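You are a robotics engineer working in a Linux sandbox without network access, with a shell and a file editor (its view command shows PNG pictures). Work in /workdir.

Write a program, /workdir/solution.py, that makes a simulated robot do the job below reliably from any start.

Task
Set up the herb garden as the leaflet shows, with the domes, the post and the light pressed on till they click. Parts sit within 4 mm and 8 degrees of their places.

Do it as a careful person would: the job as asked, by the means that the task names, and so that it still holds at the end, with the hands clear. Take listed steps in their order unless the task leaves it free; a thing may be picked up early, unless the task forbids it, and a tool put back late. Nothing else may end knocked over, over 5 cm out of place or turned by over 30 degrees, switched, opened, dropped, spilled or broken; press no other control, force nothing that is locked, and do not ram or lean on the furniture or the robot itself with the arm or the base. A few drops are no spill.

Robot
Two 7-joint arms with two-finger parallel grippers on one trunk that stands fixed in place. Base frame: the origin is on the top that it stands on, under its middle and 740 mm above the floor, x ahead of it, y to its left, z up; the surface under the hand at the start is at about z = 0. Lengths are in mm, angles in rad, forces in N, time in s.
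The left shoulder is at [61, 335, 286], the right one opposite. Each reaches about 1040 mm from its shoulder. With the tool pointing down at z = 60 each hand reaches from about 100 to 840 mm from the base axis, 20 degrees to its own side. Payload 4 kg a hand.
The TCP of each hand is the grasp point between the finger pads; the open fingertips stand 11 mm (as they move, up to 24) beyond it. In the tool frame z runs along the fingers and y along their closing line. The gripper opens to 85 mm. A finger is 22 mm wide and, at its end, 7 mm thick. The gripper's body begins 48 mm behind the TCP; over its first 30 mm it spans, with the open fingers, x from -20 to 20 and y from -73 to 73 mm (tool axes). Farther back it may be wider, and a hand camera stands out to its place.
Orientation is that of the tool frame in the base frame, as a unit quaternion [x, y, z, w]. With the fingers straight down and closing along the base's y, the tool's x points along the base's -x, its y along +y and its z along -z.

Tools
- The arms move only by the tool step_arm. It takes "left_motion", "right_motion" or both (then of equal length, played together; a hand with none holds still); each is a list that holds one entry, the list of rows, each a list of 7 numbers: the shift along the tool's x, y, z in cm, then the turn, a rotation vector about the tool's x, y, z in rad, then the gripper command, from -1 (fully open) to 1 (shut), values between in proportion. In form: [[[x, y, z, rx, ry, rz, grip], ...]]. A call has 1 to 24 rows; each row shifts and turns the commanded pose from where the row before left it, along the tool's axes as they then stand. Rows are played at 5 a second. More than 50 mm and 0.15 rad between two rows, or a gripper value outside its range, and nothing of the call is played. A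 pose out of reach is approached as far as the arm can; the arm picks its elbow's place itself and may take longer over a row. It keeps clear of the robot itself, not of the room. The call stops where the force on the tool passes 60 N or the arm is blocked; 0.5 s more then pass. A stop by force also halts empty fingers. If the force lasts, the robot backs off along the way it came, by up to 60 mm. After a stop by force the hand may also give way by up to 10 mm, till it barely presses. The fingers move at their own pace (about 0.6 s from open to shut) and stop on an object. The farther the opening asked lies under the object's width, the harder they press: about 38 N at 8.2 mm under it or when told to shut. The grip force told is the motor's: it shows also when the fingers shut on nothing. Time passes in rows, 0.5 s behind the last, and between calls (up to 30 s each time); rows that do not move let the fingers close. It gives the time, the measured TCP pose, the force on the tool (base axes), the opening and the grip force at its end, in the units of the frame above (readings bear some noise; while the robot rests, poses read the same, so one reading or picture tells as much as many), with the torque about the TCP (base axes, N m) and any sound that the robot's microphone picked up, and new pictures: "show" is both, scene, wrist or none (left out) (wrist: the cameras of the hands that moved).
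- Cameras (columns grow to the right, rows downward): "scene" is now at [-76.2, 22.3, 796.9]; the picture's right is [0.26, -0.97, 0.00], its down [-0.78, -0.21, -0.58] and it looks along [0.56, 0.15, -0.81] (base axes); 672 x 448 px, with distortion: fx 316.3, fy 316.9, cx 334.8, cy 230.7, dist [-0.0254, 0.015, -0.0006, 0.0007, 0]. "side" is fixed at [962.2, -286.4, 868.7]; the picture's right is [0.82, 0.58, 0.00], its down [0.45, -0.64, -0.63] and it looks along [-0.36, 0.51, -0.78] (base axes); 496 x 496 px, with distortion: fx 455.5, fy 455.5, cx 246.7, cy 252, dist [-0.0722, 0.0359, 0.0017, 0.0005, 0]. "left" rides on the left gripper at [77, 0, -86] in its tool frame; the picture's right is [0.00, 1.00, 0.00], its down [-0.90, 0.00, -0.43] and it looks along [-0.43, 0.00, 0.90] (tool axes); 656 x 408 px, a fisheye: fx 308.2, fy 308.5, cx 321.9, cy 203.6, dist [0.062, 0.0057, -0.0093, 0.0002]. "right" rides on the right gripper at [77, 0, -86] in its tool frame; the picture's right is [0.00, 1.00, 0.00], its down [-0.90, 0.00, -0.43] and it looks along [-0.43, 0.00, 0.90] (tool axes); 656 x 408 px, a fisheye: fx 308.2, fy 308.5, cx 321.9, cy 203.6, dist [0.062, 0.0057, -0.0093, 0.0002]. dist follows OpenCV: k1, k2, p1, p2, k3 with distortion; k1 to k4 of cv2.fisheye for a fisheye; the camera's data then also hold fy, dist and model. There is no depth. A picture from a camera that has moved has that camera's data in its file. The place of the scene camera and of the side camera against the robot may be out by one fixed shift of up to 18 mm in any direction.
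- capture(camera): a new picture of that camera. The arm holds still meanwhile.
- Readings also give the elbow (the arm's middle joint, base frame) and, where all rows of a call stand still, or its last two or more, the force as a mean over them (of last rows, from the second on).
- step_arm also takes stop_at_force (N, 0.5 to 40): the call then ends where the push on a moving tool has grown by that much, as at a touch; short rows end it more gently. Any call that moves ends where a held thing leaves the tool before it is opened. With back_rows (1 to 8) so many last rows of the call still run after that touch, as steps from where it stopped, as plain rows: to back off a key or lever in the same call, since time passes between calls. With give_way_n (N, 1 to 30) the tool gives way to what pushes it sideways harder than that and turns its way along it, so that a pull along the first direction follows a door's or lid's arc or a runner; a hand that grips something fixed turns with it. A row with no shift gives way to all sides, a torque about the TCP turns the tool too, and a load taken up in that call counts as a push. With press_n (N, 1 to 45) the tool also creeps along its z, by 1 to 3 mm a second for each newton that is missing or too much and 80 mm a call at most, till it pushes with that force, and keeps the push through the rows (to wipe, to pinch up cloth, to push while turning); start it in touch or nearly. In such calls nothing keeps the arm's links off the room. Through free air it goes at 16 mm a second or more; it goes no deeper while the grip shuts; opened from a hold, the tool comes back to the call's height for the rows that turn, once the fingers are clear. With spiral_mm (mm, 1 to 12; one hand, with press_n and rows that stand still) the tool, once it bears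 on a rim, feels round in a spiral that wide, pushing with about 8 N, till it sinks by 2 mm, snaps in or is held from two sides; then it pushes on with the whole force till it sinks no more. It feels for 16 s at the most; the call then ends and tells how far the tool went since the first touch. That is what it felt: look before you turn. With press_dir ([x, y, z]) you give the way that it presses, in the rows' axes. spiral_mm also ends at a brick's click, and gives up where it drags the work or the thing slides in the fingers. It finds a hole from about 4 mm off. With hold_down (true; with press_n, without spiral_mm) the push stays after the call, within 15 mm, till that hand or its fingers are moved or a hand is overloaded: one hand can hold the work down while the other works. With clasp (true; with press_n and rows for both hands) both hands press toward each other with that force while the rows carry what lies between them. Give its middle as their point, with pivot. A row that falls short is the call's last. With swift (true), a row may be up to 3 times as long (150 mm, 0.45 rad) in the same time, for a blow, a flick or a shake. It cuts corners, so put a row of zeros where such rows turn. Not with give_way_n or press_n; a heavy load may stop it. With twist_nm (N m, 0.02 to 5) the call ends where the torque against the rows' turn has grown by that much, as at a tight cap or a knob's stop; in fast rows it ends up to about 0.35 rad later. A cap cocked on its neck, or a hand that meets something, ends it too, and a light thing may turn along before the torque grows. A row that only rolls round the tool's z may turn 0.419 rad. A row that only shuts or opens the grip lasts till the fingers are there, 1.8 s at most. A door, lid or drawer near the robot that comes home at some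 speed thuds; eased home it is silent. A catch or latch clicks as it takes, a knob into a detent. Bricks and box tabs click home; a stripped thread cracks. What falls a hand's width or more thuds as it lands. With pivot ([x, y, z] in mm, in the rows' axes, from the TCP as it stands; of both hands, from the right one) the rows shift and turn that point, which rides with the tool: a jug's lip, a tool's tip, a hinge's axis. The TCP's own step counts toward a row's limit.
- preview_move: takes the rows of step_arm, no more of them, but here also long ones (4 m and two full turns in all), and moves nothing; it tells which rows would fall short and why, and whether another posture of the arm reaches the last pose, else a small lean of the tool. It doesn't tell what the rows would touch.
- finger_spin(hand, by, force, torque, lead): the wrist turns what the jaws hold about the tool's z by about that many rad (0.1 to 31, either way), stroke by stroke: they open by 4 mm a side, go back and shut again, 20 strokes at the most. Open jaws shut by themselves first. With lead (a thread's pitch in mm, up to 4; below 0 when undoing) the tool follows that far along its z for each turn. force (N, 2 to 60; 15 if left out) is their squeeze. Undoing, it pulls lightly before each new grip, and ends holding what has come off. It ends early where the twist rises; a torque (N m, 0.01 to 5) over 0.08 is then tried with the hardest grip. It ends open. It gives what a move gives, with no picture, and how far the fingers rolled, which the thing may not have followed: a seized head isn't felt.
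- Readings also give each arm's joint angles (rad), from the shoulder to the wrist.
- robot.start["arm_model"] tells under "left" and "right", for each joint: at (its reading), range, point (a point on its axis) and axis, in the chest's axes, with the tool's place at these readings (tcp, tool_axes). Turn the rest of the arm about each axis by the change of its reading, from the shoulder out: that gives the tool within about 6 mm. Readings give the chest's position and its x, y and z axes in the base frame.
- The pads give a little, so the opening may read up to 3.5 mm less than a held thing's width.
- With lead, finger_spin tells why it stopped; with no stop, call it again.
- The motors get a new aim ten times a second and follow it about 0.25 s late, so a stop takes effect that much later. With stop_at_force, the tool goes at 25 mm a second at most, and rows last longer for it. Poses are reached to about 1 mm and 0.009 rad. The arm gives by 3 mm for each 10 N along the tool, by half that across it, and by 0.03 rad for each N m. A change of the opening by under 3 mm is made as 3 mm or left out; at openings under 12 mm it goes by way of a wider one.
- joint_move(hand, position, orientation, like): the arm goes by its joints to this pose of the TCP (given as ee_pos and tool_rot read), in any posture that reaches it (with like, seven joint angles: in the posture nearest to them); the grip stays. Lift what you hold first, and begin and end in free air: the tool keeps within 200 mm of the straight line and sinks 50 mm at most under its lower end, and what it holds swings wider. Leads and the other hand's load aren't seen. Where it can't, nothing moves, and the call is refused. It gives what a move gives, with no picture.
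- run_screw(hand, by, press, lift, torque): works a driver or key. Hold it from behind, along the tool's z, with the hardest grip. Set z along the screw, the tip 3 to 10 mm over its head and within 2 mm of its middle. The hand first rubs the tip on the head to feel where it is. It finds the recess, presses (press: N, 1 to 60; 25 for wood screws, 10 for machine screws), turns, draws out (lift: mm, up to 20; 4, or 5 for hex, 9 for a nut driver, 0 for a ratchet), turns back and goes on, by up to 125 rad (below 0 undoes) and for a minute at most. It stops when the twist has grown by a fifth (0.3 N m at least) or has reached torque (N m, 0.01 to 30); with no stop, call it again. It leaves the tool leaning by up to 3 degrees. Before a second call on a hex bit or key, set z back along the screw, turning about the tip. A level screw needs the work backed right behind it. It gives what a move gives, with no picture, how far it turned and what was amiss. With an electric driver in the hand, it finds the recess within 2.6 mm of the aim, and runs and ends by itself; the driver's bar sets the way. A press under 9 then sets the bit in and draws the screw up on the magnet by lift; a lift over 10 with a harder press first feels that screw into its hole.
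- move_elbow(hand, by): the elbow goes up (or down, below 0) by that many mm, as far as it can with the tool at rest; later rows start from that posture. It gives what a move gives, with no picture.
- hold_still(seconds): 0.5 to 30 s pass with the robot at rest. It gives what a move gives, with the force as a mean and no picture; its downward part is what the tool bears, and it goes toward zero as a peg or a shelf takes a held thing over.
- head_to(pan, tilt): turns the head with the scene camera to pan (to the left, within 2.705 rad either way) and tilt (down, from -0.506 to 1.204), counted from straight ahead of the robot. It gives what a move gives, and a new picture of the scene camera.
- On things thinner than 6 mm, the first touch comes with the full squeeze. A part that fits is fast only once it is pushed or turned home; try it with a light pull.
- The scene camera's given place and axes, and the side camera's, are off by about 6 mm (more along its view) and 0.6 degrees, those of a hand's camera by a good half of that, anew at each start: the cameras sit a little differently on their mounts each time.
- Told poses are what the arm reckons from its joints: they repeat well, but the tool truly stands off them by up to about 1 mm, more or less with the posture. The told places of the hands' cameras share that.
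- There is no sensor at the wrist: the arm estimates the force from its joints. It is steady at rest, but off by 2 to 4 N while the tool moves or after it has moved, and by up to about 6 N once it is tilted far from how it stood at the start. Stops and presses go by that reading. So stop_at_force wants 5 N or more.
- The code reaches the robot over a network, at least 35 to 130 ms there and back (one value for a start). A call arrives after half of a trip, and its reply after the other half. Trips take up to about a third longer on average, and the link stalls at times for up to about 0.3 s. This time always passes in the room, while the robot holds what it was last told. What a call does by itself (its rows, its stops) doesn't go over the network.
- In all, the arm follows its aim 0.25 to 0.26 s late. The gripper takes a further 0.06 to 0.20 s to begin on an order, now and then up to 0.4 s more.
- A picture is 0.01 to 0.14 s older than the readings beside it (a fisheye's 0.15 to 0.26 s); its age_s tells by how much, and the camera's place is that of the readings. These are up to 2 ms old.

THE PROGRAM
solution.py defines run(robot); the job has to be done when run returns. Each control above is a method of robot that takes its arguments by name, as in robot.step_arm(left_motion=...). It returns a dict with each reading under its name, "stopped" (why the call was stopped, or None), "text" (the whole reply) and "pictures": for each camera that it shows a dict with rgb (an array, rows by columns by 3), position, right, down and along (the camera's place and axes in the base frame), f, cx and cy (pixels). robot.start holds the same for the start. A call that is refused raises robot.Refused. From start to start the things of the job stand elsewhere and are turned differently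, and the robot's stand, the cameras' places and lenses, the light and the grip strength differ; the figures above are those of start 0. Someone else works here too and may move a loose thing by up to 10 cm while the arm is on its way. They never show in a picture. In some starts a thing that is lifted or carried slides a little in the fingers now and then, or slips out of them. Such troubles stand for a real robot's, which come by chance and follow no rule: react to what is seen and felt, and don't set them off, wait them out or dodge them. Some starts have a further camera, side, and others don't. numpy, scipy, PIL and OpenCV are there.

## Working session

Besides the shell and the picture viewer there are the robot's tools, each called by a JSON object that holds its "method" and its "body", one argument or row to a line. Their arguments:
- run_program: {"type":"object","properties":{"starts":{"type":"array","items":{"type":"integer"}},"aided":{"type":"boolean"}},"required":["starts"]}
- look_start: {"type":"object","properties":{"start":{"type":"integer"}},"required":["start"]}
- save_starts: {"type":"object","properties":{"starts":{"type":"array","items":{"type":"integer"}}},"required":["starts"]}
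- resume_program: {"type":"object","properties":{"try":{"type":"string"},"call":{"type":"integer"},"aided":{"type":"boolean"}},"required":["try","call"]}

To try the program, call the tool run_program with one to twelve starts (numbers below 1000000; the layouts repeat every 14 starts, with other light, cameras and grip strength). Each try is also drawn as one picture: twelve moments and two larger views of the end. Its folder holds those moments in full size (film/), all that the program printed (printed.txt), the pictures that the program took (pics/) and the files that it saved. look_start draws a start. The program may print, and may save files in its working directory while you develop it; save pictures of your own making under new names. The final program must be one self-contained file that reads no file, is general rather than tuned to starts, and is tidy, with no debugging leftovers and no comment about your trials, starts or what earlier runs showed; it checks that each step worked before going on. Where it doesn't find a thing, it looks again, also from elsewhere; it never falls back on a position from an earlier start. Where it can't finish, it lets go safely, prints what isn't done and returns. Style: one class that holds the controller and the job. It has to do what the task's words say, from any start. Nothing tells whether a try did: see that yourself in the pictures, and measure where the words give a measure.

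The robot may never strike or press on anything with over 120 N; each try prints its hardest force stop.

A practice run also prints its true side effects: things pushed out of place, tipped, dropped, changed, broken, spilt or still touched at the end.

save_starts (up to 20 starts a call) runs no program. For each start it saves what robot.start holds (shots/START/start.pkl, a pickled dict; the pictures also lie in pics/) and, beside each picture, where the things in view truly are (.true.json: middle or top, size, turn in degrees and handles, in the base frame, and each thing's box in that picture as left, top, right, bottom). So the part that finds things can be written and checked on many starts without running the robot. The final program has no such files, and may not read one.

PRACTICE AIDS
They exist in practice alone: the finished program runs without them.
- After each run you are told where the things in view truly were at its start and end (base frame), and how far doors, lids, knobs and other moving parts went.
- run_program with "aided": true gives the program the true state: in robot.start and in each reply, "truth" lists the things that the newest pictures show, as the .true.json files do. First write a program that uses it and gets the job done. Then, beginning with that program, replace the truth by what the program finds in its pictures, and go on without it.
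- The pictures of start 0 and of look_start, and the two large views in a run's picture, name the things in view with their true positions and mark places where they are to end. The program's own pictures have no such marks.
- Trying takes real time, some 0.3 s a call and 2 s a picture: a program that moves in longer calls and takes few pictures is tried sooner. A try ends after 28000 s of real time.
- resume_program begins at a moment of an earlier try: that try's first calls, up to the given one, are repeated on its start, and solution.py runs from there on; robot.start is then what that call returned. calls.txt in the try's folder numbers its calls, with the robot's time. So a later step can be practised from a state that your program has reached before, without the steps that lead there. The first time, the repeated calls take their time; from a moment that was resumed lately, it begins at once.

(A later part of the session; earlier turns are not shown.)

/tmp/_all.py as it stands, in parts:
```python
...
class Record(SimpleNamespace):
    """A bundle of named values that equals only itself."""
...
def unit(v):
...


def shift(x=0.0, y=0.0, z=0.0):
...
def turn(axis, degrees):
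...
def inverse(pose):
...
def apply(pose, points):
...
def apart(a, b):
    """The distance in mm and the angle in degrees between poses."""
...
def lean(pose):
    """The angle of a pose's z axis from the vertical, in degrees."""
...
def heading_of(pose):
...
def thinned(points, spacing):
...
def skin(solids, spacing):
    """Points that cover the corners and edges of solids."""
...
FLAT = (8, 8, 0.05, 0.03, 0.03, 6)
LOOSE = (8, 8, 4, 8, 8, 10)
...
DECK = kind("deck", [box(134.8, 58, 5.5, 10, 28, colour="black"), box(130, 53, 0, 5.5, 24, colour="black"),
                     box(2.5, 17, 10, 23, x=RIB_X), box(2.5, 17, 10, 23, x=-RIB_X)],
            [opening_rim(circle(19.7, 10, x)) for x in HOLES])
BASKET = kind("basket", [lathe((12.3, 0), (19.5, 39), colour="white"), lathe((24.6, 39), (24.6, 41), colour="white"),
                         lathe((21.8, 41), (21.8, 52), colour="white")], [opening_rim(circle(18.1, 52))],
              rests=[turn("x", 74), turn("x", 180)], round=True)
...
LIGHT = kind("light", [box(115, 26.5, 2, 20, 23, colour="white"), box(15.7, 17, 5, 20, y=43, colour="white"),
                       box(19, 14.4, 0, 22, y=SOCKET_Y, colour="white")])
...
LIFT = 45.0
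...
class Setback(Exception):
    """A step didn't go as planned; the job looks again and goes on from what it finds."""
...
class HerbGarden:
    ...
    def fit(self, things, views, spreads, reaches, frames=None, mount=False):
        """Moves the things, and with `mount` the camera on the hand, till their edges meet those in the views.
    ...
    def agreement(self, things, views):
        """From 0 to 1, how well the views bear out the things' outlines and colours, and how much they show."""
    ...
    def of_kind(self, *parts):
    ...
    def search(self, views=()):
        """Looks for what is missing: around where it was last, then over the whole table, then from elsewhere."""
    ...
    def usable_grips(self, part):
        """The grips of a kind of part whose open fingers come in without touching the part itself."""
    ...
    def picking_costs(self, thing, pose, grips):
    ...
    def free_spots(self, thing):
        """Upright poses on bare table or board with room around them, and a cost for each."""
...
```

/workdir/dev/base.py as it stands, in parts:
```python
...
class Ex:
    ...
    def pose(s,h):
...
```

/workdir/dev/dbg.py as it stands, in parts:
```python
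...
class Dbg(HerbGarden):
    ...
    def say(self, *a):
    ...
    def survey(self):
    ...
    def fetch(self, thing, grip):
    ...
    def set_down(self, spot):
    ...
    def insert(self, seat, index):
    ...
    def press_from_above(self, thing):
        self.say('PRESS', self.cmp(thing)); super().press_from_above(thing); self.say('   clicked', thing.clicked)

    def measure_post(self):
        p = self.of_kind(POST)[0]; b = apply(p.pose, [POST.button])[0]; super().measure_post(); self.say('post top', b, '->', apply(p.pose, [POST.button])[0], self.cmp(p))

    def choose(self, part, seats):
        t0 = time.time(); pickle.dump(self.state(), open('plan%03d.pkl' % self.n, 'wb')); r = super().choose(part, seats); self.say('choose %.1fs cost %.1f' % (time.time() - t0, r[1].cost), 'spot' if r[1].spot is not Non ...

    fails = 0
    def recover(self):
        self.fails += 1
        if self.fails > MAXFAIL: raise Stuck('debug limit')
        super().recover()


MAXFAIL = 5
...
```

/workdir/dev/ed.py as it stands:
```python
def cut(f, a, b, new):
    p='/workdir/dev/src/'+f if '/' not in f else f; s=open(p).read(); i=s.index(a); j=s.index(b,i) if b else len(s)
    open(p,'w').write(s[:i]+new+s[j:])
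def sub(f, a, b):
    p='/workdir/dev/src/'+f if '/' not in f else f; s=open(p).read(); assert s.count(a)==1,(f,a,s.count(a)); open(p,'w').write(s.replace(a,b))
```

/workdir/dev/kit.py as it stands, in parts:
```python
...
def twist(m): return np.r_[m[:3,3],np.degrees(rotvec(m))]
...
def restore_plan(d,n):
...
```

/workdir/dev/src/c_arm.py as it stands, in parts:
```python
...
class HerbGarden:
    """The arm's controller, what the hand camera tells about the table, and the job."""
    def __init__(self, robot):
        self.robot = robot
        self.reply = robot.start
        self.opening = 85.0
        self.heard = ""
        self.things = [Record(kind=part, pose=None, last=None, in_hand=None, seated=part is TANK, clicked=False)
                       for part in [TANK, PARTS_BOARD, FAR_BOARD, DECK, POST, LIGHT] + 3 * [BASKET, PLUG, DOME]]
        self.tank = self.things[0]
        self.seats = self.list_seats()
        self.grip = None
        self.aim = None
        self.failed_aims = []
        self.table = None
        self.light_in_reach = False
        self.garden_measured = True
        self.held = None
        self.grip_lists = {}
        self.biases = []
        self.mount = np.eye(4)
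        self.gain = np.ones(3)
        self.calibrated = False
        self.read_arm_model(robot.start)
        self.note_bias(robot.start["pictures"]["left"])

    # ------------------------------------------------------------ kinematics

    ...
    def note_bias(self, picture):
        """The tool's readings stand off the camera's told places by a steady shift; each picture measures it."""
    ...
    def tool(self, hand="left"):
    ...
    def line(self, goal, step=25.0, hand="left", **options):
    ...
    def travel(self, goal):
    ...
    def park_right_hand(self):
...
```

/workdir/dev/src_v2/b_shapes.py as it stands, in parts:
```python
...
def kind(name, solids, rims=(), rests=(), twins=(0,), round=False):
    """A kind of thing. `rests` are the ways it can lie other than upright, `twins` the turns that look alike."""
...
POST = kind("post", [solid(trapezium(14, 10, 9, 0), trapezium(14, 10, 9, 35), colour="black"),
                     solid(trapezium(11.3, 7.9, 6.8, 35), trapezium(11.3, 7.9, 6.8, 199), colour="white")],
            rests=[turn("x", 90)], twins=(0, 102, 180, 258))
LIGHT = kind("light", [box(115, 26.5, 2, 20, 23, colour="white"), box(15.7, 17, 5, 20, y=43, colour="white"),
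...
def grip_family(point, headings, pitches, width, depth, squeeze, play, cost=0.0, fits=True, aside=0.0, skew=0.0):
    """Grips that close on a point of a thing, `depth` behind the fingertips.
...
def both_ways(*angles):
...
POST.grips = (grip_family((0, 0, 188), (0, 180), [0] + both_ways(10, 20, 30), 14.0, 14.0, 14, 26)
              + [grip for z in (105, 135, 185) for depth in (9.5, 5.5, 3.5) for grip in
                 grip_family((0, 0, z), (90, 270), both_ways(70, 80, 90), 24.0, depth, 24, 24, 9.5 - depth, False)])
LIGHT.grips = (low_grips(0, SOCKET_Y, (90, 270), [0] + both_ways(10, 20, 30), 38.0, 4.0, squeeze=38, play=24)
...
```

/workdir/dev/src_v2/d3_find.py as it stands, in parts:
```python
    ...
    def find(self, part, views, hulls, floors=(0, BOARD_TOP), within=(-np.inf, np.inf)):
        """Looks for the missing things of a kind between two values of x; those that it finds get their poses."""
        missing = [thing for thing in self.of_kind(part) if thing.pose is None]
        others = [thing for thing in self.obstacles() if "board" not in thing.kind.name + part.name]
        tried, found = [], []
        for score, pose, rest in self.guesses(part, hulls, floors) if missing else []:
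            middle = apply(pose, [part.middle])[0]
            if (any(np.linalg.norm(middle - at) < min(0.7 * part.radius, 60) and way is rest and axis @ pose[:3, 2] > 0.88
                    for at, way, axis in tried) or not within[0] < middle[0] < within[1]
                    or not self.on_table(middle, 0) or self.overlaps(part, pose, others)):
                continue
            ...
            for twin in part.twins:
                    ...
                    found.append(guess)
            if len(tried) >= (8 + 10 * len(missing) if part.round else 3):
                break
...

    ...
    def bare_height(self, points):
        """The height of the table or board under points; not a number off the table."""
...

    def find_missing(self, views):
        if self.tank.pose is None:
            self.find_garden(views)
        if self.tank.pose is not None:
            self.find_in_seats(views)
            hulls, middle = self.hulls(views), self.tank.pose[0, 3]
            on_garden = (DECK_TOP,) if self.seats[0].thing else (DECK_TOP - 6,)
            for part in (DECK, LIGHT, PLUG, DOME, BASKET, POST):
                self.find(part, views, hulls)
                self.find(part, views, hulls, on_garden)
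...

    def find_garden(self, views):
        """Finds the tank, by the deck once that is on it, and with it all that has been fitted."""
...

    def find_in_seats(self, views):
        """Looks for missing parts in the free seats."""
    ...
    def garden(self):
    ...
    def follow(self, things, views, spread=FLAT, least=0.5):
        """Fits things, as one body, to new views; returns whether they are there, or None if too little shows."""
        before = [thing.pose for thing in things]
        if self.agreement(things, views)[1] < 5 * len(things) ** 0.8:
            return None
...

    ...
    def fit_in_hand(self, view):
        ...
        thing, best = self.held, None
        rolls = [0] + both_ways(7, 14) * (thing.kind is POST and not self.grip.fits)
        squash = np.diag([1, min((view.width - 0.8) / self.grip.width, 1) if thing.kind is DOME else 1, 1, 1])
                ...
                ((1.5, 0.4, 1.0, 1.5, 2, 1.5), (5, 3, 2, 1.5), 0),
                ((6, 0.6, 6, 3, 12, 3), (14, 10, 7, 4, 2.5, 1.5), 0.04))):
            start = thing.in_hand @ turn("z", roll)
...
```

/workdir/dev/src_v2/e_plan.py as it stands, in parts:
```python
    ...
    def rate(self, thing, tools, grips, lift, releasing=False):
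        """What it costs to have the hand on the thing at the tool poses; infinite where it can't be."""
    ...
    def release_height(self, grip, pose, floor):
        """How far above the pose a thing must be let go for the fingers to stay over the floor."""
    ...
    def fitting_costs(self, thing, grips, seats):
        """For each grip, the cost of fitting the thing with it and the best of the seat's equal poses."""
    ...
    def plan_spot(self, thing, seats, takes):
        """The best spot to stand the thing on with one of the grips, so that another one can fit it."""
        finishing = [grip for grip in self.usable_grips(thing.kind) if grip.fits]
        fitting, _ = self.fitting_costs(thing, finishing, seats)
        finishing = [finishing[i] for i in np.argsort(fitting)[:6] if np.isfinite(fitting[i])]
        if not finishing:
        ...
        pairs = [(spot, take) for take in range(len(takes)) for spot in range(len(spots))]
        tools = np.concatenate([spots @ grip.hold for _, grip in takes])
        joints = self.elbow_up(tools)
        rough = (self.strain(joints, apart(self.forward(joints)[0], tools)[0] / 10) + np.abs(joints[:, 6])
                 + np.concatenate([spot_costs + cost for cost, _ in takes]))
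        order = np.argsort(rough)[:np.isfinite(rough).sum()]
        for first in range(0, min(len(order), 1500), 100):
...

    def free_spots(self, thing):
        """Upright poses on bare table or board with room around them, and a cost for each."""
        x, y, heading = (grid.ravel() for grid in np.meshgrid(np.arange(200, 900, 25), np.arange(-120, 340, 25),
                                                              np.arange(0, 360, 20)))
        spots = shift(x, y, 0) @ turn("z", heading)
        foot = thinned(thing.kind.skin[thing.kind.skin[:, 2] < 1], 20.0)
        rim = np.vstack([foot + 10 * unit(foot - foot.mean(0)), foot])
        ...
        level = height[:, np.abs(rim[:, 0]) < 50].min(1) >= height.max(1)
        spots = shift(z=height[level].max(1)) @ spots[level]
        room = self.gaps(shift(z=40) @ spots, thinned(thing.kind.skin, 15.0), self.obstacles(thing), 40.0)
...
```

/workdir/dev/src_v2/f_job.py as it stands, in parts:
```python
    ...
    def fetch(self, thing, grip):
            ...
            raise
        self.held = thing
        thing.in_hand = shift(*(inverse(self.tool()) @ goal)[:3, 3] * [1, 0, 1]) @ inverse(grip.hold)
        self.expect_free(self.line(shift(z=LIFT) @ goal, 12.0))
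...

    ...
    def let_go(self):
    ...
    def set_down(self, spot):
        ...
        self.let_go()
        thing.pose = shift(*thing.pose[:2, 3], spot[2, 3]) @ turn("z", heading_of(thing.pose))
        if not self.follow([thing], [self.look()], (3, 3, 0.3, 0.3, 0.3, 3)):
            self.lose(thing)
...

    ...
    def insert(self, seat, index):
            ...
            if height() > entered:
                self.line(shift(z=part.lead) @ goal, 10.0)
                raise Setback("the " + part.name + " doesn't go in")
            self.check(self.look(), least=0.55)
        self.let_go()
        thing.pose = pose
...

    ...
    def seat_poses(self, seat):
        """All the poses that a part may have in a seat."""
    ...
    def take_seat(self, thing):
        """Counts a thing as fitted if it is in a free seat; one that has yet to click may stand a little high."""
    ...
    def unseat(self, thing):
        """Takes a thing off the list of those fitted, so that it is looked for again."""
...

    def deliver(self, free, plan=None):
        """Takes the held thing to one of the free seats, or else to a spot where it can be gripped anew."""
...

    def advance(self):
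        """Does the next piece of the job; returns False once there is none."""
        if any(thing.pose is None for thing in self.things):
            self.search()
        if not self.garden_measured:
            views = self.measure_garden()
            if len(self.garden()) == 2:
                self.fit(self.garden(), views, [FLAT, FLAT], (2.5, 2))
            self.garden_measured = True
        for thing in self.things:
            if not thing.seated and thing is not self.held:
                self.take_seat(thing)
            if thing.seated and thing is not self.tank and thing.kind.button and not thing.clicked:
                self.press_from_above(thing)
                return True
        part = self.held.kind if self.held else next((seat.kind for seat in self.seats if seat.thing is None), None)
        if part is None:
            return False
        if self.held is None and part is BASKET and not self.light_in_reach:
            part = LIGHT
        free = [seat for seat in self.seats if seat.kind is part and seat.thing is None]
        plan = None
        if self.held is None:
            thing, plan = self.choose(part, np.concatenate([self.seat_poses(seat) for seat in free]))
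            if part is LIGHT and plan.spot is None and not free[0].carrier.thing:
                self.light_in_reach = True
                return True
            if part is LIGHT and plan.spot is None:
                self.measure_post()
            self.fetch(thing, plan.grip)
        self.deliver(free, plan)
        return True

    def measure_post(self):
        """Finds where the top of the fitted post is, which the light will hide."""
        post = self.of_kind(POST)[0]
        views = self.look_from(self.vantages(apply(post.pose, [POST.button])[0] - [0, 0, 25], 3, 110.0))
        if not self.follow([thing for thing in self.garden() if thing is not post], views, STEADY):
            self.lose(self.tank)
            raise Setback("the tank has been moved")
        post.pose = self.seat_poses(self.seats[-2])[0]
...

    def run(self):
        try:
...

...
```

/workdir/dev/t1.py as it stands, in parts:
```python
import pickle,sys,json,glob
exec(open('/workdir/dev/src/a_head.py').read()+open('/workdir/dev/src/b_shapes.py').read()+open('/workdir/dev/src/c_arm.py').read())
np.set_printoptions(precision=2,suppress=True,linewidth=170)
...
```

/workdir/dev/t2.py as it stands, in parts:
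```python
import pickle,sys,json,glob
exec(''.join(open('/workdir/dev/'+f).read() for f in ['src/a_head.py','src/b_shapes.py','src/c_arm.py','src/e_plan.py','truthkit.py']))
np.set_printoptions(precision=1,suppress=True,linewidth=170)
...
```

```bash
cd /workdir && cat > /tmp/e2.py <<'EOF'
exec(open('/workdir/dev/ed.py').read())
sub('d3_find.py',"(14, 10, 7, 4, 2.5, 1.5), 0.04))):","(14, 10, 7, 4, 2.5, 1.5), 0.1 if thing.kind.round else 0.06))):")
sub('d3_find.py',"""        if self.agreement(things, views)[1] < 5 * len(things) ** 0.8:""","""        if self.agreement(things, views)[1] < 5 * len(things) ** 0.8 + 15 * (self.tank in things):""")
sub('d3_find.py',"""    def find_missing(self, views):
        if self.tank.pose is None:
            self.find_garden(views)
        if self.tank.pose is not None:
            self.find_in_seats(views)
""","""    def find_missing(self, views):
        self.find_in_place(self.garden(), views)
        if self.tank.pose is None:
            self.find_garden(views)
        if self.tank.pose is not None:
            self.find_in_seats(views)
            for thing in self.things:
                self.find_in_place([thing], views)
""")
sub('d3_find.py',"""    def find_garden(self, views):""","""    def find_in_place(self, things, views):
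        \"\"\"Looks whether missing things, as one body, are still about where they were last seen.\"\"\"
        first = things[0]
        if first.pose is None and first.last is not None:
            for thing in things:
                thing.pose = thing.last
            loose = not first.seated and hasattr(first.kind, "grips")
            if not self.follow(things, views, LOOSE if loose else FLAT, 0.6):
                for thing in things:
                    thing.pose = None
            elif loose:
                self.level(first, views)

    def find_garden(self, views):""")
sub('d3_find.py',"if len(tried) >= (8 + 10 * len(missing) if part.round else 3):","if len(tried) >= (8 + 10 * len(missing) if part.round else 2 + len(part.rests)):")
sub('b_shapes.py',"rests=[turn(\"x\", 90)], twins","rests=[turn(\"x\", tilt) for tilt in (90, 78, 102, 65, 115, 50)], twins")
sub('b_shapes.py',"""              + [grip for z in (105, 135, 185) for depth in (9.5, 5.5, 3.5) for grip in
                 grip_family((0, 0, z), (90, 270), both_ways(70, 80, 90), 24.0, depth, 24, 24, 9.5 - depth, False)])""",
"""              + [grip for z in (105, 135, 185) for depth in (9.5, 5.5, 3.5) for heading, width in ((90, 24), (0, 14))
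                 for grip in grip_family((0, 0, z), (heading, heading + 180), both_ways(70, 80, 90), width, depth,
                                         width, 24, 9.5 - depth, False)])""")
sub('d3_find.py',"(thing.kind is POST and not self.grip.fits)","(thing.kind is POST and self.grip.width > 20)")
cut('e_plan.py',"        foot = thinned(thing.kind.skin","        spots = shift(z=height[level]","""        foot = thing.kind.skin[thing.kind.skin[:, 2] < 3]
        rim = np.vstack([foot + (30 if thing.kind is POST else 10) * unit(foot - foot.mean(0)), foot])
        height = self.bare_height(apply(spots, rim))
        level = height[:, np.abs(rim[:, 0]) < 50].min(1) >= height.max(1)
""")
EOF
python /tmp/e2.py; cat dev/t12.py; sed -n 1,60p dev/truthkit.py; ls dev
```

```text
exec(open('/workdir/dev/kit.py').read())
for s in map(int,sys.argv[1:]):
    g=survey(s,[f's{i}' for i in range(13) if i!=1],mount=False); t0=time.time(); g.look_from=lambda tools:g.views; g.survey(); print(s,'%.1fs'%(time.time()-t0),twist(g.mount))
    off=centre(g.tank)-[t for t in g.truth if t.kind is TANK][0].true['centre']
    for t in g.things:
        u=min((u for u in g.truth if u.kind is t.kind),key=lambda u:np.linalg.norm(centre(t)-u.true['centre'])); a=g.agreement(t,g.views)[0]
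        dy=0 if t.kind.round else (yaw(t.pose)-u.true['yaw']+180)%360-180
        if t.kind in (DECK,FAR_BOARD): dy=(dy+90)%180-90
        if a<.66 or t.kind is DOME and u.true["tilt"] or abs(dy)>1 or np.linalg.norm(centre(t)-u.true['centre']-off)>2 or abs(lean(t.pose)-u.true['tilt'])>2 or t.kind is POST and t.pose[2,1]<.9: print('   %-12s'%t.kind.name,centre(t)-u.true['centre']-off,'tilt %.1f/%d'%(lean(t.pose),u.true['tilt']),'dyaw %.1f agree %.2f'%(dy,a),t.pose[2,:3])


def truth_things(truth):
    out = []
    K = {'tank': TANK, 'deck': DECK, 'basket': BASKET, 'plug': PLUG, 'dome': DOME, 'post': POST, 'light': LIGHT, 'board': PARTS_BOARD}
    for t in truth:
        k = K.get(t['name'].split()[-1])
        if k is None: continue
        if k is PARTS_BOARD and t['size'][0] > 270: k = FAR_BOARD
        R = turn('z', t['yaw'])
        if k is POST and t['tilt'] > 45: R = R @ turn('x', 90)
        elif k.round and t['tilt'] > 45: R = R @ turn('y', t['tilt'])
        p = shift(*t['centre']) @ R @ shift(*-k.middle)
        if k in (TANK, PARTS_BOARD, FAR_BOARD): p[2, 3] = 0
        out.append(Record(kind=k, pose=p, true=t, in_hand=None))
    return out
ba.py
ba2.py
base.py
dbg.py
dims.py
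e1.py
e2.py
e3.py
e4.py
e5.py
e6.py
ed.py
kit.py
lg.sh
m1.py
m2.py
m3.py
meas.py
mk.sh
mont.py
mount0.npy
mount3.npy
mv.py
old_sift.py
show.py
src
src_v1
src_v2
t1.py
t10.py
t11.py
t12.py
t13.py
t2.py
t3.py
t4.py
t5.py
t6.py
t7.py
t8.py
t9.py
truthkit.py
x1.py
x2.py
x3.py
xbase.py
xtail.py
```

```bash
cd /workdir && cat > /tmp/e3.py <<'EOF'
exec(open('/workdir/dev/ed.py').read())
sub('c_arm.py','''        self.note_bias(robot.start["pictures"]["left"])
''','''        self.note_bias(robot.start["pictures"]["left"])
        self.home = self.tool()
''')
sub('c_arm.py','''        self.held = None
        self.grip_lists''','''        self.held = None
        self.taken_from = None
        self.misses = 0
        self.reviewed = False
        self.grip_lists''')
sub('e_plan.py','''        tools = np.concatenate([spots @ grip.hold for _, grip in takes])
''','''        tools = np.concatenate([shift(z=self.release_height(grip, np.eye(4), -1)) @ spots @ grip.hold
                                for _, grip in takes])
''')
sub('f_job.py','''        self.held = thing
        thing.in_hand''','''        self.held, self.taken_from, self.misses = thing, thing.pose, 0
        thing.in_hand''')
sub('f_job.py','''        thing.pose = shift(*thing.pose[:2, 3], spot[2, 3]) @ turn("z", heading_of(thing.pose))
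''','''        thing.pose = shift(*(thing.pose - spot)[:2, 3]) @ spot
''')
sub('f_job.py','''                self.line(shift(z=part.lead) @ goal, 10.0)
''','''                self.line(shift(z=part.lead) @ goal, 10.0)
                self.misses += 1
                self.garden_measured = False
''')
cut('f_job.py','    def deliver(','    def advance(','''    def deliver(self, free):
        """Takes the held thing to one of the free seats, or else to a spot where it can be gripped anew."""
        thing = self.held
        measured = Record(**{**vars(self.grip), "hold": inverse(thing.in_hand)})
        poses = np.concatenate([self.seat_poses(seat) for seat in free])
        if self.grip.fits and free[0].carrier.thing and self.misses < 2:
            for grip in [measured] + [self.grip] * int(max(apart(measured.hold, self.grip.hold)) < 3.5):
                cost, which = self.fitting_costs(thing, [grip], poses)
                if np.isfinite(cost[0]):
                    number, index = divmod(which[0], len(poses) // len(free))
                    return self.insert(free[number], index)
        try:
            spot = self.plan_spot(thing, poses, [(0.0, measured)]).spot
        except Setback:
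            self.set_down(self.taken_from)
            raise
        self.set_down(spot)

''')
cut('f_job.py','    def advance(','    def measure_post(','''    def advance(self):
        """Does the next piece of the job; returns False once there is none."""
        if self.table is None:
            self.park_right_hand()
            self.survey()
        if any(thing.pose is None for thing in self.things):
            self.search()
        if not self.garden_measured:
            views = self.measure_garden()
            if len(self.garden()) == 2:
                self.fit(self.garden(), views, [FLAT, FLAT], (2.5, 2))
            self.garden_measured = True
        for thing in self.things:
            if not thing.seated and thing is not self.held:
                self.take_seat(thing)
            if thing.seated and thing is not self.tank and thing.kind.button and not thing.clicked:
                self.press_from_above(thing)
                return True
        part = self.held.kind if self.held else next((seat.kind for seat in self.seats if seat.thing is None), None)
        if part is None:
            return not self.review()
        if self.held is None and part is BASKET and not self.light_in_reach:
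            part = LIGHT
        free = [seat for seat in self.seats if seat.kind is part and seat.thing is None]
        if self.held is None:
            thing, plan = self.choose(part, np.concatenate([self.seat_poses(seat) for seat in free]))
            if part is LIGHT and plan.spot is None and not free[0].carrier.thing:
                self.light_in_reach = True
                return True
            if part is LIGHT and plan.spot is None:
                self.measure_post()
            self.fetch(thing, plan.grip)
        self.deliver(free)
        return True

    def review(self):
        """Looks the garden over; returns whether every part that shows is still in its seat."""
        views, amiss = self.measure_garden(), []
        for seat in self.seats:
            agreement, shown = self.agreement([seat.thing], views)
            amiss += [seat.thing] * int(shown > 30 and agreement < 0.35)
        for thing in amiss:
            self.unseat(thing)
        return not amiss

''')
cut('f_job.py','    def run(self):',None,'''    def attempt(self, step):
        """Runs a step and returns what it returns; after a setback, gets clear and returns True."""
        try:
            return step()
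        except Stuck as stuck:
            print("Stopping:", stuck)
            return False
        except (Setback, self.robot.Refused, ValueError) as setback:
            print("Setback:", setback)
            return step == self.recover or self.attempt(self.recover) is not False

    def put_back(self):
        """Frees the hand, if it still holds something."""
        if self.held:
            self.set_down(self.taken_from)

    def lower_and_let_go(self):
        if self.held:
            self.line(shift(z=-self.tool()[2, 3]) @ self.tool(), 5.0, stop_at_force=5)
            self.let_go()

    def run(self):
        for _ in range(60):
            if not self.attempt(self.advance):
                break
        for step in (self.put_back, self.put_back, self.lower_and_let_go, lambda: self.travel(self.home)):
            self.attempt(step)
        undone = [seat.kind.name for seat in self.seats
                  if seat.thing is None or seat.kind.button and not seat.thing.clicked]
        print("Not done: " + ", ".join(undone) if undone else "The herb garden is set up.")


def run(robot):
    HerbGarden(robot).run()
''')
sub('c_arm.py','''        self.reviewed = False
''','')
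sub('/workdir/dev/dbg.py','''    fails = 0
''','''    def review(self):
        r = super().review(); self.say('review', r); return r

    def measure_garden(self):
        v = super().measure_garden(); self.say('garden', ' '.join('%s %.2f/%.0f' % (t.kind.name, *self.agreement([t], v)) for t in self.garden())); return v

    fails = 0
''')
sub('/workdir/dev/dbg.py','''        if self.fails > MAXFAIL''','''        if isinstance(__import__('sys').exc_info()[1], ValueError): traceback.print_exc(file=__import__('sys').stdout)
        if self.fails > MAXFAIL''')
EOF
python /tmp/e3.py && dev/mk.sh && sed -i 's/g.agreement(t,g.views)/g.agreement([t],g.views)/' dev/t12.py && time python dev/t12.py 28 32 41
```

```text
28 27.0s [ 3.48 -1.52 -3.14 -0.15 -0.08 -0.  ]
32 29.5s [ 5.3   1.73 -2.38  0.18  0.4   0.06]
   dome         [-0.26 -0.83 -0.86] tilt 23.0/22 dyaw 0.0 agree 0.82 [0.   0.39 0.92]
   dome         [-0.03  0.61 -0.77] tilt 16.0/17 dyaw 0.0 agree 0.73 [-0.    0.28  0.96]
41 27.1s [-0.58  3.   -9.3  -0.25  0.04  0.24]
   dome         [-1.26 -0.12 -0.96] tilt 16.0/16 dyaw 0.0 agree 0.74 [-0.    0.28  0.96]
   dome         [-0.92 -0.58 -0.93] tilt 21.0/23 dyaw 0.0 agree 0.76 [0.   0.36 0.93]
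real	1m26.047s
user	1m43.001s
sys	0m0.475s
```

{"method": "run_program", "body": {
  "starts": [4,5,6,7],
  "aided": true
}}

```text
start 4: the program ran to its end; ended at 172 s after 84 calls; force stops 0; side effects: none; picture: runs/024_start4/film.png
truly, at the start (base frame, mm): herb garden tank middle [577.0, 220.0, 39.0], turned 77.0 degrees; grow deck middle [830.0, 183.0, 22.0], turned -93.0 degrees; grow basket middle [235.0, 127.0, 36.0], turned 26.0 degrees; peat plug middle [312.0, 283.0, 38.0], turned 175.0 degrees; grow basket middle [459.0, 189.0, 20.0], turned -75.0 degrees; peat plug middle [201.0, 345.0, 38.0], turned -169.0 degrees; grow basket middle [402.0, 104.0, 36.0], turned 171.0 degrees; peat plug middle [295.0, 104.0, 38.0], turned 175.0 degrees; grow dome middle [402.0, 348.0, 21.0], turned -63.0 degrees; grow dome middle [244.0, 214.0, 25.0], turned 33.0 degrees; grow dome middle [189.0, 46.0, 23.0], turned -32.0 degrees; lamp post middle [178.0, 205.0, 24.0], turned -5.0 degrees; grow light middle [983.0, 167.0, 21.0], turned -92.0 degrees; herb garden leaflet middle [522.0, -92.0, 133.0], turned 178.0 degrees; herb garden parts board middle [281.0, 195.0, 12.0], turned 175.0 degrees
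truly, at the end (base frame, mm): herb garden tank middle [577.0, 220.0, 39.0], turned 77.0 degrees; grow deck middle [593.0, 216.0, 84.0], turned -103.0 degrees; grow basket middle [235.0, 127.0, 36.0], turned 26.0 degrees; peat plug middle [312.0, 283.0, 38.0], turned 175.0 degrees; grow basket middle [459.0, 189.0, 20.0], turned -75.0 degrees; peat plug middle [201.0, 345.0, 38.0], turned -169.0 degrees; grow basket middle [402.0, 104.0, 36.0], turned 171.0 degrees; peat plug middle [295.0, 104.0, 38.0], turned 175.0 degrees; grow dome middle [402.0, 348.0, 21.0], turned -63.0 degrees; grow dome middle [244.0, 214.0, 25.0], turned 33.0 degrees; grow dome middle [189.0, 46.0, 23.0], turned -32.0 degrees; lamp post middle [178.0, 205.0, 24.0], turned -5.0 degrees; grow light middle [983.0, 167.0, 21.0], turned -92.0 degrees; herb garden leaflet middle [522.0, -92.0, 133.0], turned 178.0 degrees
Setback: no spot to set the light down
Setback: no spot to set the light down
Setback: no spot to set the light down
Setback: no spot to set the light down
Setback: no spot to set the light down
Setback: no spot to set the light down
Stopping: debug limit
Not done: basket, basket, basket, plug, plug, plug, dome, dome, dome, post, light | sim 172 real 148

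start 5: the program ran to its end; ended at 589 s after 393 calls; force stops 0; side effects: none; picture: runs/024_start5/film.png
truly, at the start (base frame, mm): herb garden tank middle [553.0, 207.0, 39.0], turned -88.0 degrees; grow deck middle [733.0, 196.0, 22.0], turned -94.0 degrees; grow basket middle [342.0, 330.0, 36.0], turned -81.0 degrees; peat plug middle [279.0, 284.0, 38.0], turned -177.0 degrees; grow basket middle [356.0, 197.0, 36.0], turned -177.0 degrees; peat plug middle [215.0, 337.0, 38.0], turned 103.0 degrees; grow basket middle [360.0, 107.0, 36.0], turned -177.0 degrees; peat plug middle [288.0, 104.0, 38.0], turned -177.0 degrees; grow dome middle [211.0, 280.0, 25.0], turned -177.0 degrees; grow dome middle [238.0, 204.0, 25.0], turned 158.0 degrees; grow dome middle [192.0, 47.0, 25.0], turned 4.0 degrees; lamp post middle [158.0, 188.0, 24.0], turned 3.0 degrees; grow light middle [885.0, 185.0, 21.0], turned -94.0 degrees; herb garden leaflet middle [598.0, -101.0, 133.0], turned 174.0 degrees; herb garden parts board middle [262.0, 193.0, 12.0], turned -177.0 degrees
truly, at the end (base frame, mm): herb garden tank middle [553.0, 207.0, 39.0], turned -88.0 degrees; grow deck middle [537.0, 206.0, 84.0], turned -88.0 degrees; grow basket middle [537.0, 205.0, 69.0], turned -135.0 degrees; peat plug middle [541.0, 118.0, 74.0], turned -162.0 degrees; grow basket middle [540.0, 119.0, 69.0], turned 152.0 degrees; peat plug middle [534.0, 291.0, 74.0], turned 168.0 degrees; grow basket middle [534.0, 291.0, 69.0], turned 172.0 degrees; peat plug middle [537.0, 206.0, 74.0], turned -142.0 degrees; grow dome middle [534.0, 291.0, 101.0], turned -79.0 degrees; grow dome middle [537.0, 205.0, 101.0], turned 59.0 degrees; grow dome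 middle [540.0, 119.0, 101.0], turned 24.0 degrees; lamp post middle [610.0, 209.0, 150.0], turned -88.0 degrees; grow light middle [568.0, 208.0, 242.0], turned -88.0 degrees; herb garden leaflet middle [598.0, -101.0, 133.0], turned 174.0 degrees; herb garden parts board middle [262.0, 193.0, 12.0], turned -177.0 degrees; herb garden parts board middle [805.0, 191.0, 5.0], turned 176.0 degrees
Setback: no clear way for the arm
The herb garden is set up. | sim 589 real 415

start 6: the program ran to its end; ended at 824 s after 542 calls; force stops 0; side effects: none; picture: runs/024_start6/film.png
truly, at the start (base frame, mm): herb garden tank middle [586.0, 164.0, 39.0], turned -80.0 degrees; grow deck middle [791.0, 199.0, 22.0], turned 76.0 degrees; grow basket middle [453.0, 327.0, 19.0], turned 38.0 degrees; peat plug middle [212.0, 332.0, 38.0], turned -5.0 degrees; grow basket middle [364.0, 207.0, 36.0], turned 178.0 degrees; peat plug middle [218.0, 281.0, 38.0], turned 135.0 degrees; grow basket middle [456.0, 119.0, 20.0], turned -126.0 degrees; peat plug middle [343.0, 142.0, 38.0], turned -16.0 degrees; grow dome middle [275.0, 368.0, 22.0], turned -148.0 degrees; grow dome middle [225.0, 212.0, 25.0], turned 178.0 degrees; grow dome middle [222.0, 122.0, 25.0], turned 178.0 degrees; lamp post middle [167.0, 213.0, 24.0], turned -2.0 degrees; grow light middle [990.0, 143.0, 21.0], turned -74.0 degrees; herb garden leaflet middle [574.0, -103.0, 133.0], turned 179.0 degrees; herb garden parts board middle [270.0, 210.0, 12.0], turned 178.0 degrees
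truly, at the end (base frame, mm): herb garden tank middle [586.0, 164.0, 39.0], turned -80.0 degrees; grow deck middle [570.0, 160.0, 84.0], turned 100.0 degrees; grow basket middle [555.0, 244.0, 69.0], turned -44.0 degrees; peat plug middle [585.0, 76.0, 74.0], turned 33.0 degrees; grow basket middle [570.0, 161.0, 69.0], turned 152.0 degrees; peat plug middle [555.0, 244.0, 74.0], turned 99.0 degrees; grow basket middle [585.0, 76.0, 69.0], turned -159.0 degrees; peat plug middle [569.0, 161.0, 74.0], turned 7.0 degrees; grow dome middle [570.0, 161.0, 101.0], turned 104.0 degrees; grow dome middle [555.0, 244.0, 101.0], turned 122.0 degrees; grow dome middle [585.0, 76.0, 101.0], turned 149.0 degrees; lamp post middle [642.0, 173.0, 150.0], turned -79.0 degrees; grow light middle [601.0, 166.0, 242.0], turned -80.0 degrees; herb garden leaflet middle [574.0, -103.0, 133.0], turned 179.0 degrees
Setback: stopped in row 4 (left hand): the held thing left the tool; the commanded pose is now the measured on
Setback: stopped in row 4 (left hand): the held thing left the tool; the commanded pose is now the measured on
Setback: stopped in row 4 (left hand): the held thing left the tool; the commanded pose is now the measured on
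The herb garden is set up. | sim 824 real 528

start 7: the program ran to its end; ended at 615 s after 428 calls; force stops 0; side effects: none; picture: runs/024_start7/film.png
truly, at the start (base frame, mm): herb garden tank middle [591.0, 218.0, 39.0], turned 99.0 degrees; grow deck middle [812.0, 189.0, 22.0], turned -78.0 degrees; grow basket middle [384.0, 300.0, 36.0], turned 100.0 degrees; peat plug middle [231.0, 289.0, 38.0], turned -8.0 degrees; grow basket middle [394.0, 222.0, 36.0], turned 141.0 degrees; peat plug middle [305.0, 197.0, 38.0], turned 175.0 degrees; grow basket middle [371.0, 145.0, 36.0], turned 170.0 degrees; peat plug middle [316.0, 362.0, 28.0], turned -108.0 degrees; grow dome middle [194.0, 365.0, 23.0], turned 137.0 degrees; grow dome middle [235.0, 176.0, 25.0], turned -77.0 degrees; grow dome middle [145.0, 59.0, 20.0], turned 104.0 degrees; lamp post middle [180.0, 209.0, 24.0], turned -5.0 degrees; grow light middle [1012.0, 204.0, 23.0], turned 132.0 degrees; herb garden leaflet middle [517.0, -100.0, 133.0], turned 178.0 degrees; herb garden parts board middle [283.0, 199.0, 12.0], turned 175.0 degrees
truly, at the end (base frame, mm): herb garden tank middle [591.0, 218.0, 39.0], turned 99.0 degrees; grow deck middle [607.0, 220.0, 84.0], turned -81.0 degrees; grow basket middle [595.0, 305.0, 69.0], turned 56.0 degrees; peat plug middle [605.0, 220.0, 74.0], turned 83.0 degrees; grow basket middle [607.0, 221.0, 69.0], turned 120.0 degrees; peat plug middle [620.0, 136.0, 74.0], turned -173.0 degrees; grow basket middle [620.0, 137.0, 69.0], turned 144.0 degrees; peat plug middle [595.0, 304.0, 74.0], turned -127.0 degrees; grow dome middle [595.0, 305.0, 101.0], turned 158.0 degrees; grow dome middle [620.0, 137.0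, 101.0], turned 12.0 degrees; grow dome middle [607.0, 221.0, 101.0], turned 158.0 degrees; lamp post middle [535.0, 209.0, 150.0], turned 99.0 degrees; grow light middle [577.0, 215.0, 242.0], turned 98.0 degrees; herb garden leaflet middle [517.0, -100.0, 133.0], turned 178.0 degrees
The herb garden is set up. | sim 615 real 431
```

```bash
cd /workdir && ls runs/024_start4/plan*; cat > /tmp/a5.py <<'EOF'
exec(open('/workdir/dev/kit.py').read())
np.set_printoptions(precision=1)
g=restore_plan('runs/024_start4',int(sys.argv[1]))
L=g.of_kind(LIGHT)[0]; print(twist(L.pose))
grips=g.usable_grips(LIGHT); c=g.picking_costs(L,L.pose,grips)
for i in np.argsort(c)[:12]:
    if np.isfinite(c[i]): T=L.pose@grips[i].tool; print('%.1f'%c[i],grips[i].hold[:3,3],'lean %.0f head %.0f'%(180-lean(T),heading_of(T)),grips[i].width,grips[i].fits)
seats=g.seat_poses(g.seats[-1]); fin=[x for x in grips if x.fits]
f,_=g.fitting_costs(L,fin,seats)
for x,k in zip(fin,f): T=seats[0]@x.hold; print('fit %.1f'%k,'lean %.0f head %.0f'%(180-lean(T),heading_of(T)), x.hold[:3,3])
t0=time.time(); sp,sc=g.free_spots(L); print(len(sp),time.time()-t0)
import collections
print(collections.Counter((int(s[0,3]),int(s[1,3])) for s in sp))
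EOF
python /tmp/a5.py 20
```

```text
runs/024_start4/plan012.pkl
runs/024_start4/plan021.pklTraceback (most recent call last):
  File "/tmp/a5.py", line 3, in <module>
    g=restore_plan('runs/024_start4',int(sys.argv[1]))
  File "<string>", line 73, in restore_plan
FileNotFoundError: [Errno 2] No such file or directory: 'runs/024_start4/plan020.pkl'
```

View /workdir/runs/024_start4/film.png

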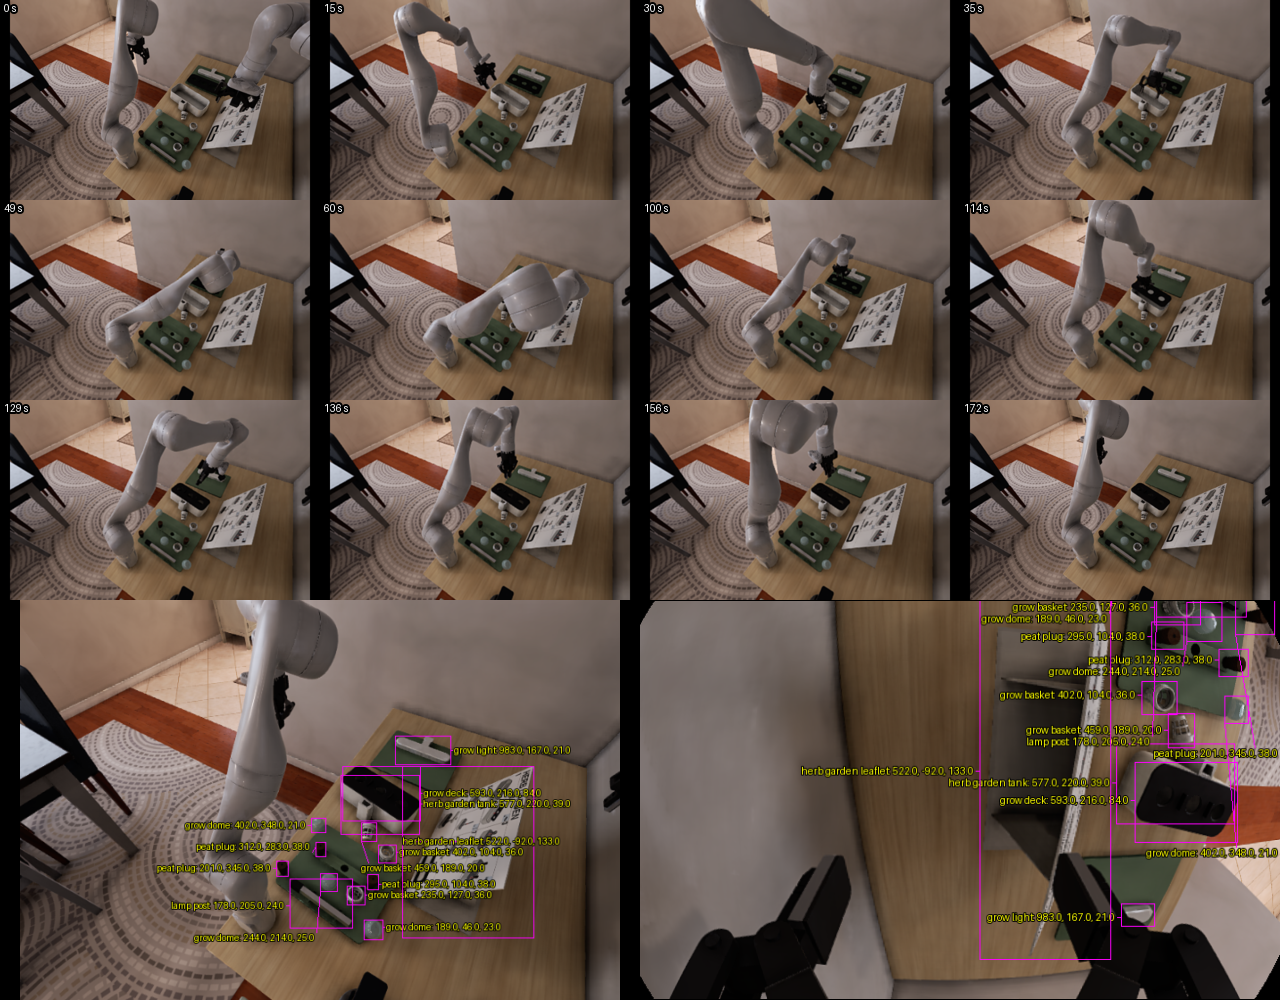

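```bash
cd /workdir && python /tmp/a5.py 21
```

```text
[952.2 168.2  10.    0.   -0.  -92. ]
14.5 [-0.  55.6 25.9] lean 50 head -2 38.0 False
15.6 [-0.  54.1 24.7] lean 56 head -2 38.0 False
16.8 [-0.  55.6 25.9] lean 50 head -14 38.0 False
20.0 [-0.  54.1 24.7] lean 56 head 10 38.0 False
20.3 [-0.  54.1 24.7] lean 56 head -14 38.0 False
fit inf lean 0 head 167 [-0.  73.5 27.3]
fit 0.0 lean 0 head -13 [ 0.  73.5 27.3]
fit inf lean 10 head 167 [-0.  69.4 28.9]
fit 0.0 lean 10 head -13 [ 0.  77.6 28.9]
fit inf lean 10 head 167 [-0.  77.6 28.9]
fit 0.0 lean 10 head -13 [ 0.  69.4 28.9]
fit inf lean 20 head 167 [-0.  65.5 29.7]
fit 0.0 lean 20 head -13 [ 0.  81.5 29.7]
fit inf lean 20 head 167 [-0.  81.5 29.7]
fit 10.9 lean 20 head -13 [ 0.  65.5 29.7]
fit inf lean 30 head 167 [-0.  61.8 29.7]
fit 0.0 lean 30 head -13 [ 0.  85.2 29.7]
fit inf lean 30 head 167 [-0.  85.2 29.7]
fit inf lean 30 head -13 [ 0.  61.8 29.7]
239 1.088083028793335
Counter({(875, 155): 18, (875, 180): 18, (875, 205): 18, (875, 230): 15, (850, 155): 14, (850, 180): 14, (850, 205): 14, (875, 130): 13, (825, 155): 12, (825, 180): 12, (825, 205): 12, (850, 130): 11, (850, 230): 11, (825, 130): 9, (825, 230): 9, (875, 255): 8, (850, 255): 6, (825, 255): 5, (850, 105): 4, (875, 105): 4, (825, 105): 3, (825, 80): 2, (850, 80): 2, (875, 80): 2, (825, 280): 1, (850, 280): 1, (875, 280): 1})
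```

```bash
cd /workdir && cat > /tmp/e4.py <<'EOF'
exec(open('/workdir/dev/ed.py').read())
cut('e_plan.py','        order = np.argsort(rough)','    def free_spots(','''        order, plans = np.argsort(rough)[:np.isfinite(rough).sum()], []
        for first in range(0, min(len(order), 1500), 100):
            batch = order[first:first + 100]
            cost = rough[batch] + self.rate(thing, tools[batch], [takes[pairs[i][1]][1] for i in batch], LIFT, True)
            for index in np.argsort(cost)[:min(np.isfinite(cost).sum(), 12)]:
                spot, take = pairs[batch[index]]
                plans.append(Record(grip=takes[take][1], seat=None, spot=spots[spot], cost=cost[index]))
                if self.picking_costs(thing, spots[spot], finishing).min() < 14:
                    return plans[-1]

        def reach(pose):
            return np.linalg.norm(apply(pose, [thing.kind.middle])[0] - self.shoulder)

        plans = [plan for plan in plans if reach(plan.spot) < reach(self.taken_from if self.held else thing.pose) - 60]
        if not plans:
            raise Setback("no spot to set the " + thing.kind.name + " down")
        return min(plans, key=lambda plan: plan.cost + reach(plan.spot) / 10)

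''')
sub('e_plan.py','''"""The best spot to stand the thing on with one of the grips, so that another one can fit it."""''','''"""The best spot to stand the thing on with one of the grips, so that another one can fit it.

        Where there is none, a spot nearer to the shoulder will do, since more grips reach it there.
        """''')
sub('e_plan.py','np.arange(200, 900, 25), np.arange(-120, 340, 25)','np.arange(200, 900, 20), np.arange(-120, 340, 25)')
EOF
python /tmp/e4.py; cat > /tmp/a6.py <<'EOF'
exec(open('/workdir/dev/kit.py').read())
np.set_printoptions(precision=0)
def stage(g):
    L=g.of_kind(LIGHT)[0]; print('  light',twist(L.pose))
    for k in range(4):
        t0=time.time()
        try: p=g.plan(L,g.seat_poses(g.seats[-1]))
        except Setback as e: print('   FAIL',e); return
        T=L.pose@p.grip.tool; s='   %.0fs cost %.0f grip %s lean %.0f head %.0f'%(time.time()-t0,p.cost,p.grip.hold[:2,3],180-lean(T),heading_of(T))
        if p.spot is None: print(s); break
        print(s,'->',twist(p.spot)[[0,1,2,5]]); L.pose=p.spot
    # with everything fitted
    for seat in g.seats[:-1]:
        if seat.thing is None:
            t=next(t for t in g.of_kind(seat.kind) if not t.seated); t.pose=g.seat_poses(seat)[0]; seat.thing=t; t.seated=True
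    try: p=g.plan(L,g.seat_poses(g.seats[-1])); print('   finally cost %.0f'%p.cost, p.spot is None)
    except Setback as e: print('   FAIL late',e)
for a in sys.argv[1:]:
    if a.isdigit():
        g=survey(int(a)); 
        tr=list(g.truth)
        for t in g.things:
            u=next((u for u in tr if u.kind is t.kind),None)
            if u: t.pose=u.pose; tr.remove(u)
            else: print('missing',t.kind.name)
        g.table=restore_plan('runs/024_start4',21).table
        d=g.of_kind(DECK)[0]; d.pose=g.seat_poses(g.seats[0])[0]; d.seated=True; g.seats[0].thing=d
    else:
        d=glob.glob('runs/'+a)[0]; g=restore_plan(d,int(sorted(glob.glob(d+'/plan*'))[1][-7:-4]))
    print(a); stage(g)
EOF
python /tmp/a6.py 024_start4 024_start5 024_start6 024_start7 023_start0 023_start2 023_start3 023_start8 022_start1 39 40 41
```

```text
024_start4
  light [952. 168.  10.   0.  -0. -92.]
   3s cost 20 grip [-0. 54.] lean 56 head -2 -> [ 820.  230.   10. -100.]
   FAIL no spot to set the light down
024_start5
  light [853. 187.  10.  -0.   0. -94.]
   0s cost 4 grip [-0. 62.] lean 30 head -4
   finally cost 4 True
024_start6
  light [961. 138.  10.  -0.   0. -74.]
   FAIL no spot to set the light down
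024_start7
  light [1032.  224.    8.    8.    6.  132.]
   2s cost 26 grip [88. -0.] lean 56 head -27 -> [880. 255.  10. 120.]
   0s cost 3 grip [ 0. 81.] lean 20 head 30
   finally cost 3 True
023_start0
  light [959. 165.   9.   1.   5.   4.]
   2s cost 14 grip [-55.   0.] lean 35 head 3 -> [860. 180.  10.  40.]
   0s cost 13 grip [-0. 78.] lean 10 head 130
   finally cost 13 True
023_start2
  light [1026.  178.   10.    0.    0.  100.]
   FAIL no spot to set the light down
023_start3
  light [1033.  134.    9.    1.    5.    8.]
   2s cost 17 grip [-59.   0.] lean 51 head 6 -> [880. 180.  10.  40.]
   0s cost 4 grip [ 0. 81.] lean 20 head -50
   finally cost 4 True
023_start8
  light [1017.  251.   10.    0.    0. -165.]
   2s cost 16 grip [83. -0.] lean 40 head 15 -> [ 840.  255.   10. -120.]
   0s cost 4 grip [-0. 62.] lean 30 head -30
   finally cost 4 True
022_start1
  light [997. 171.  10.   0.   0.  82.]
   0s cost 4 grip [ 0. 85.] lean 30 head -8
   finally cost 4 True
39
  light [1004.  154.    8.    0.    0.  -28.]
   2s cost 14 grip [-55.   0.] lean 40 head -28 -> [880. 155.  10.  40.]
   0s cost 3 grip [ 0. 81.] lean 20 head -50
   finally cost 3 True
40
  light [1018.  240.   10.   -0.   -0. -168.]
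   2s cost 16 grip [55. -0.] lean 40 head 12 -> [880. 230.  10. 120.]
   0s cost 11 grip [ 0. 81.] lean 20 head 30
   finally cost 11 True
41
  light [977. 200.  10.   0.   0. -89.]
   1s cost 24 grip [-0. 54.] lean 56 head 1 -> [ 840.  230.   10. -160.]
   2s cost 13 grip [-29.  -0.] lean 40 head 20 -> [880. 230.  10. 140.]
   0s cost 8 grip [ 0. 85.] lean 30 head 50
   finally cost 8 True
```

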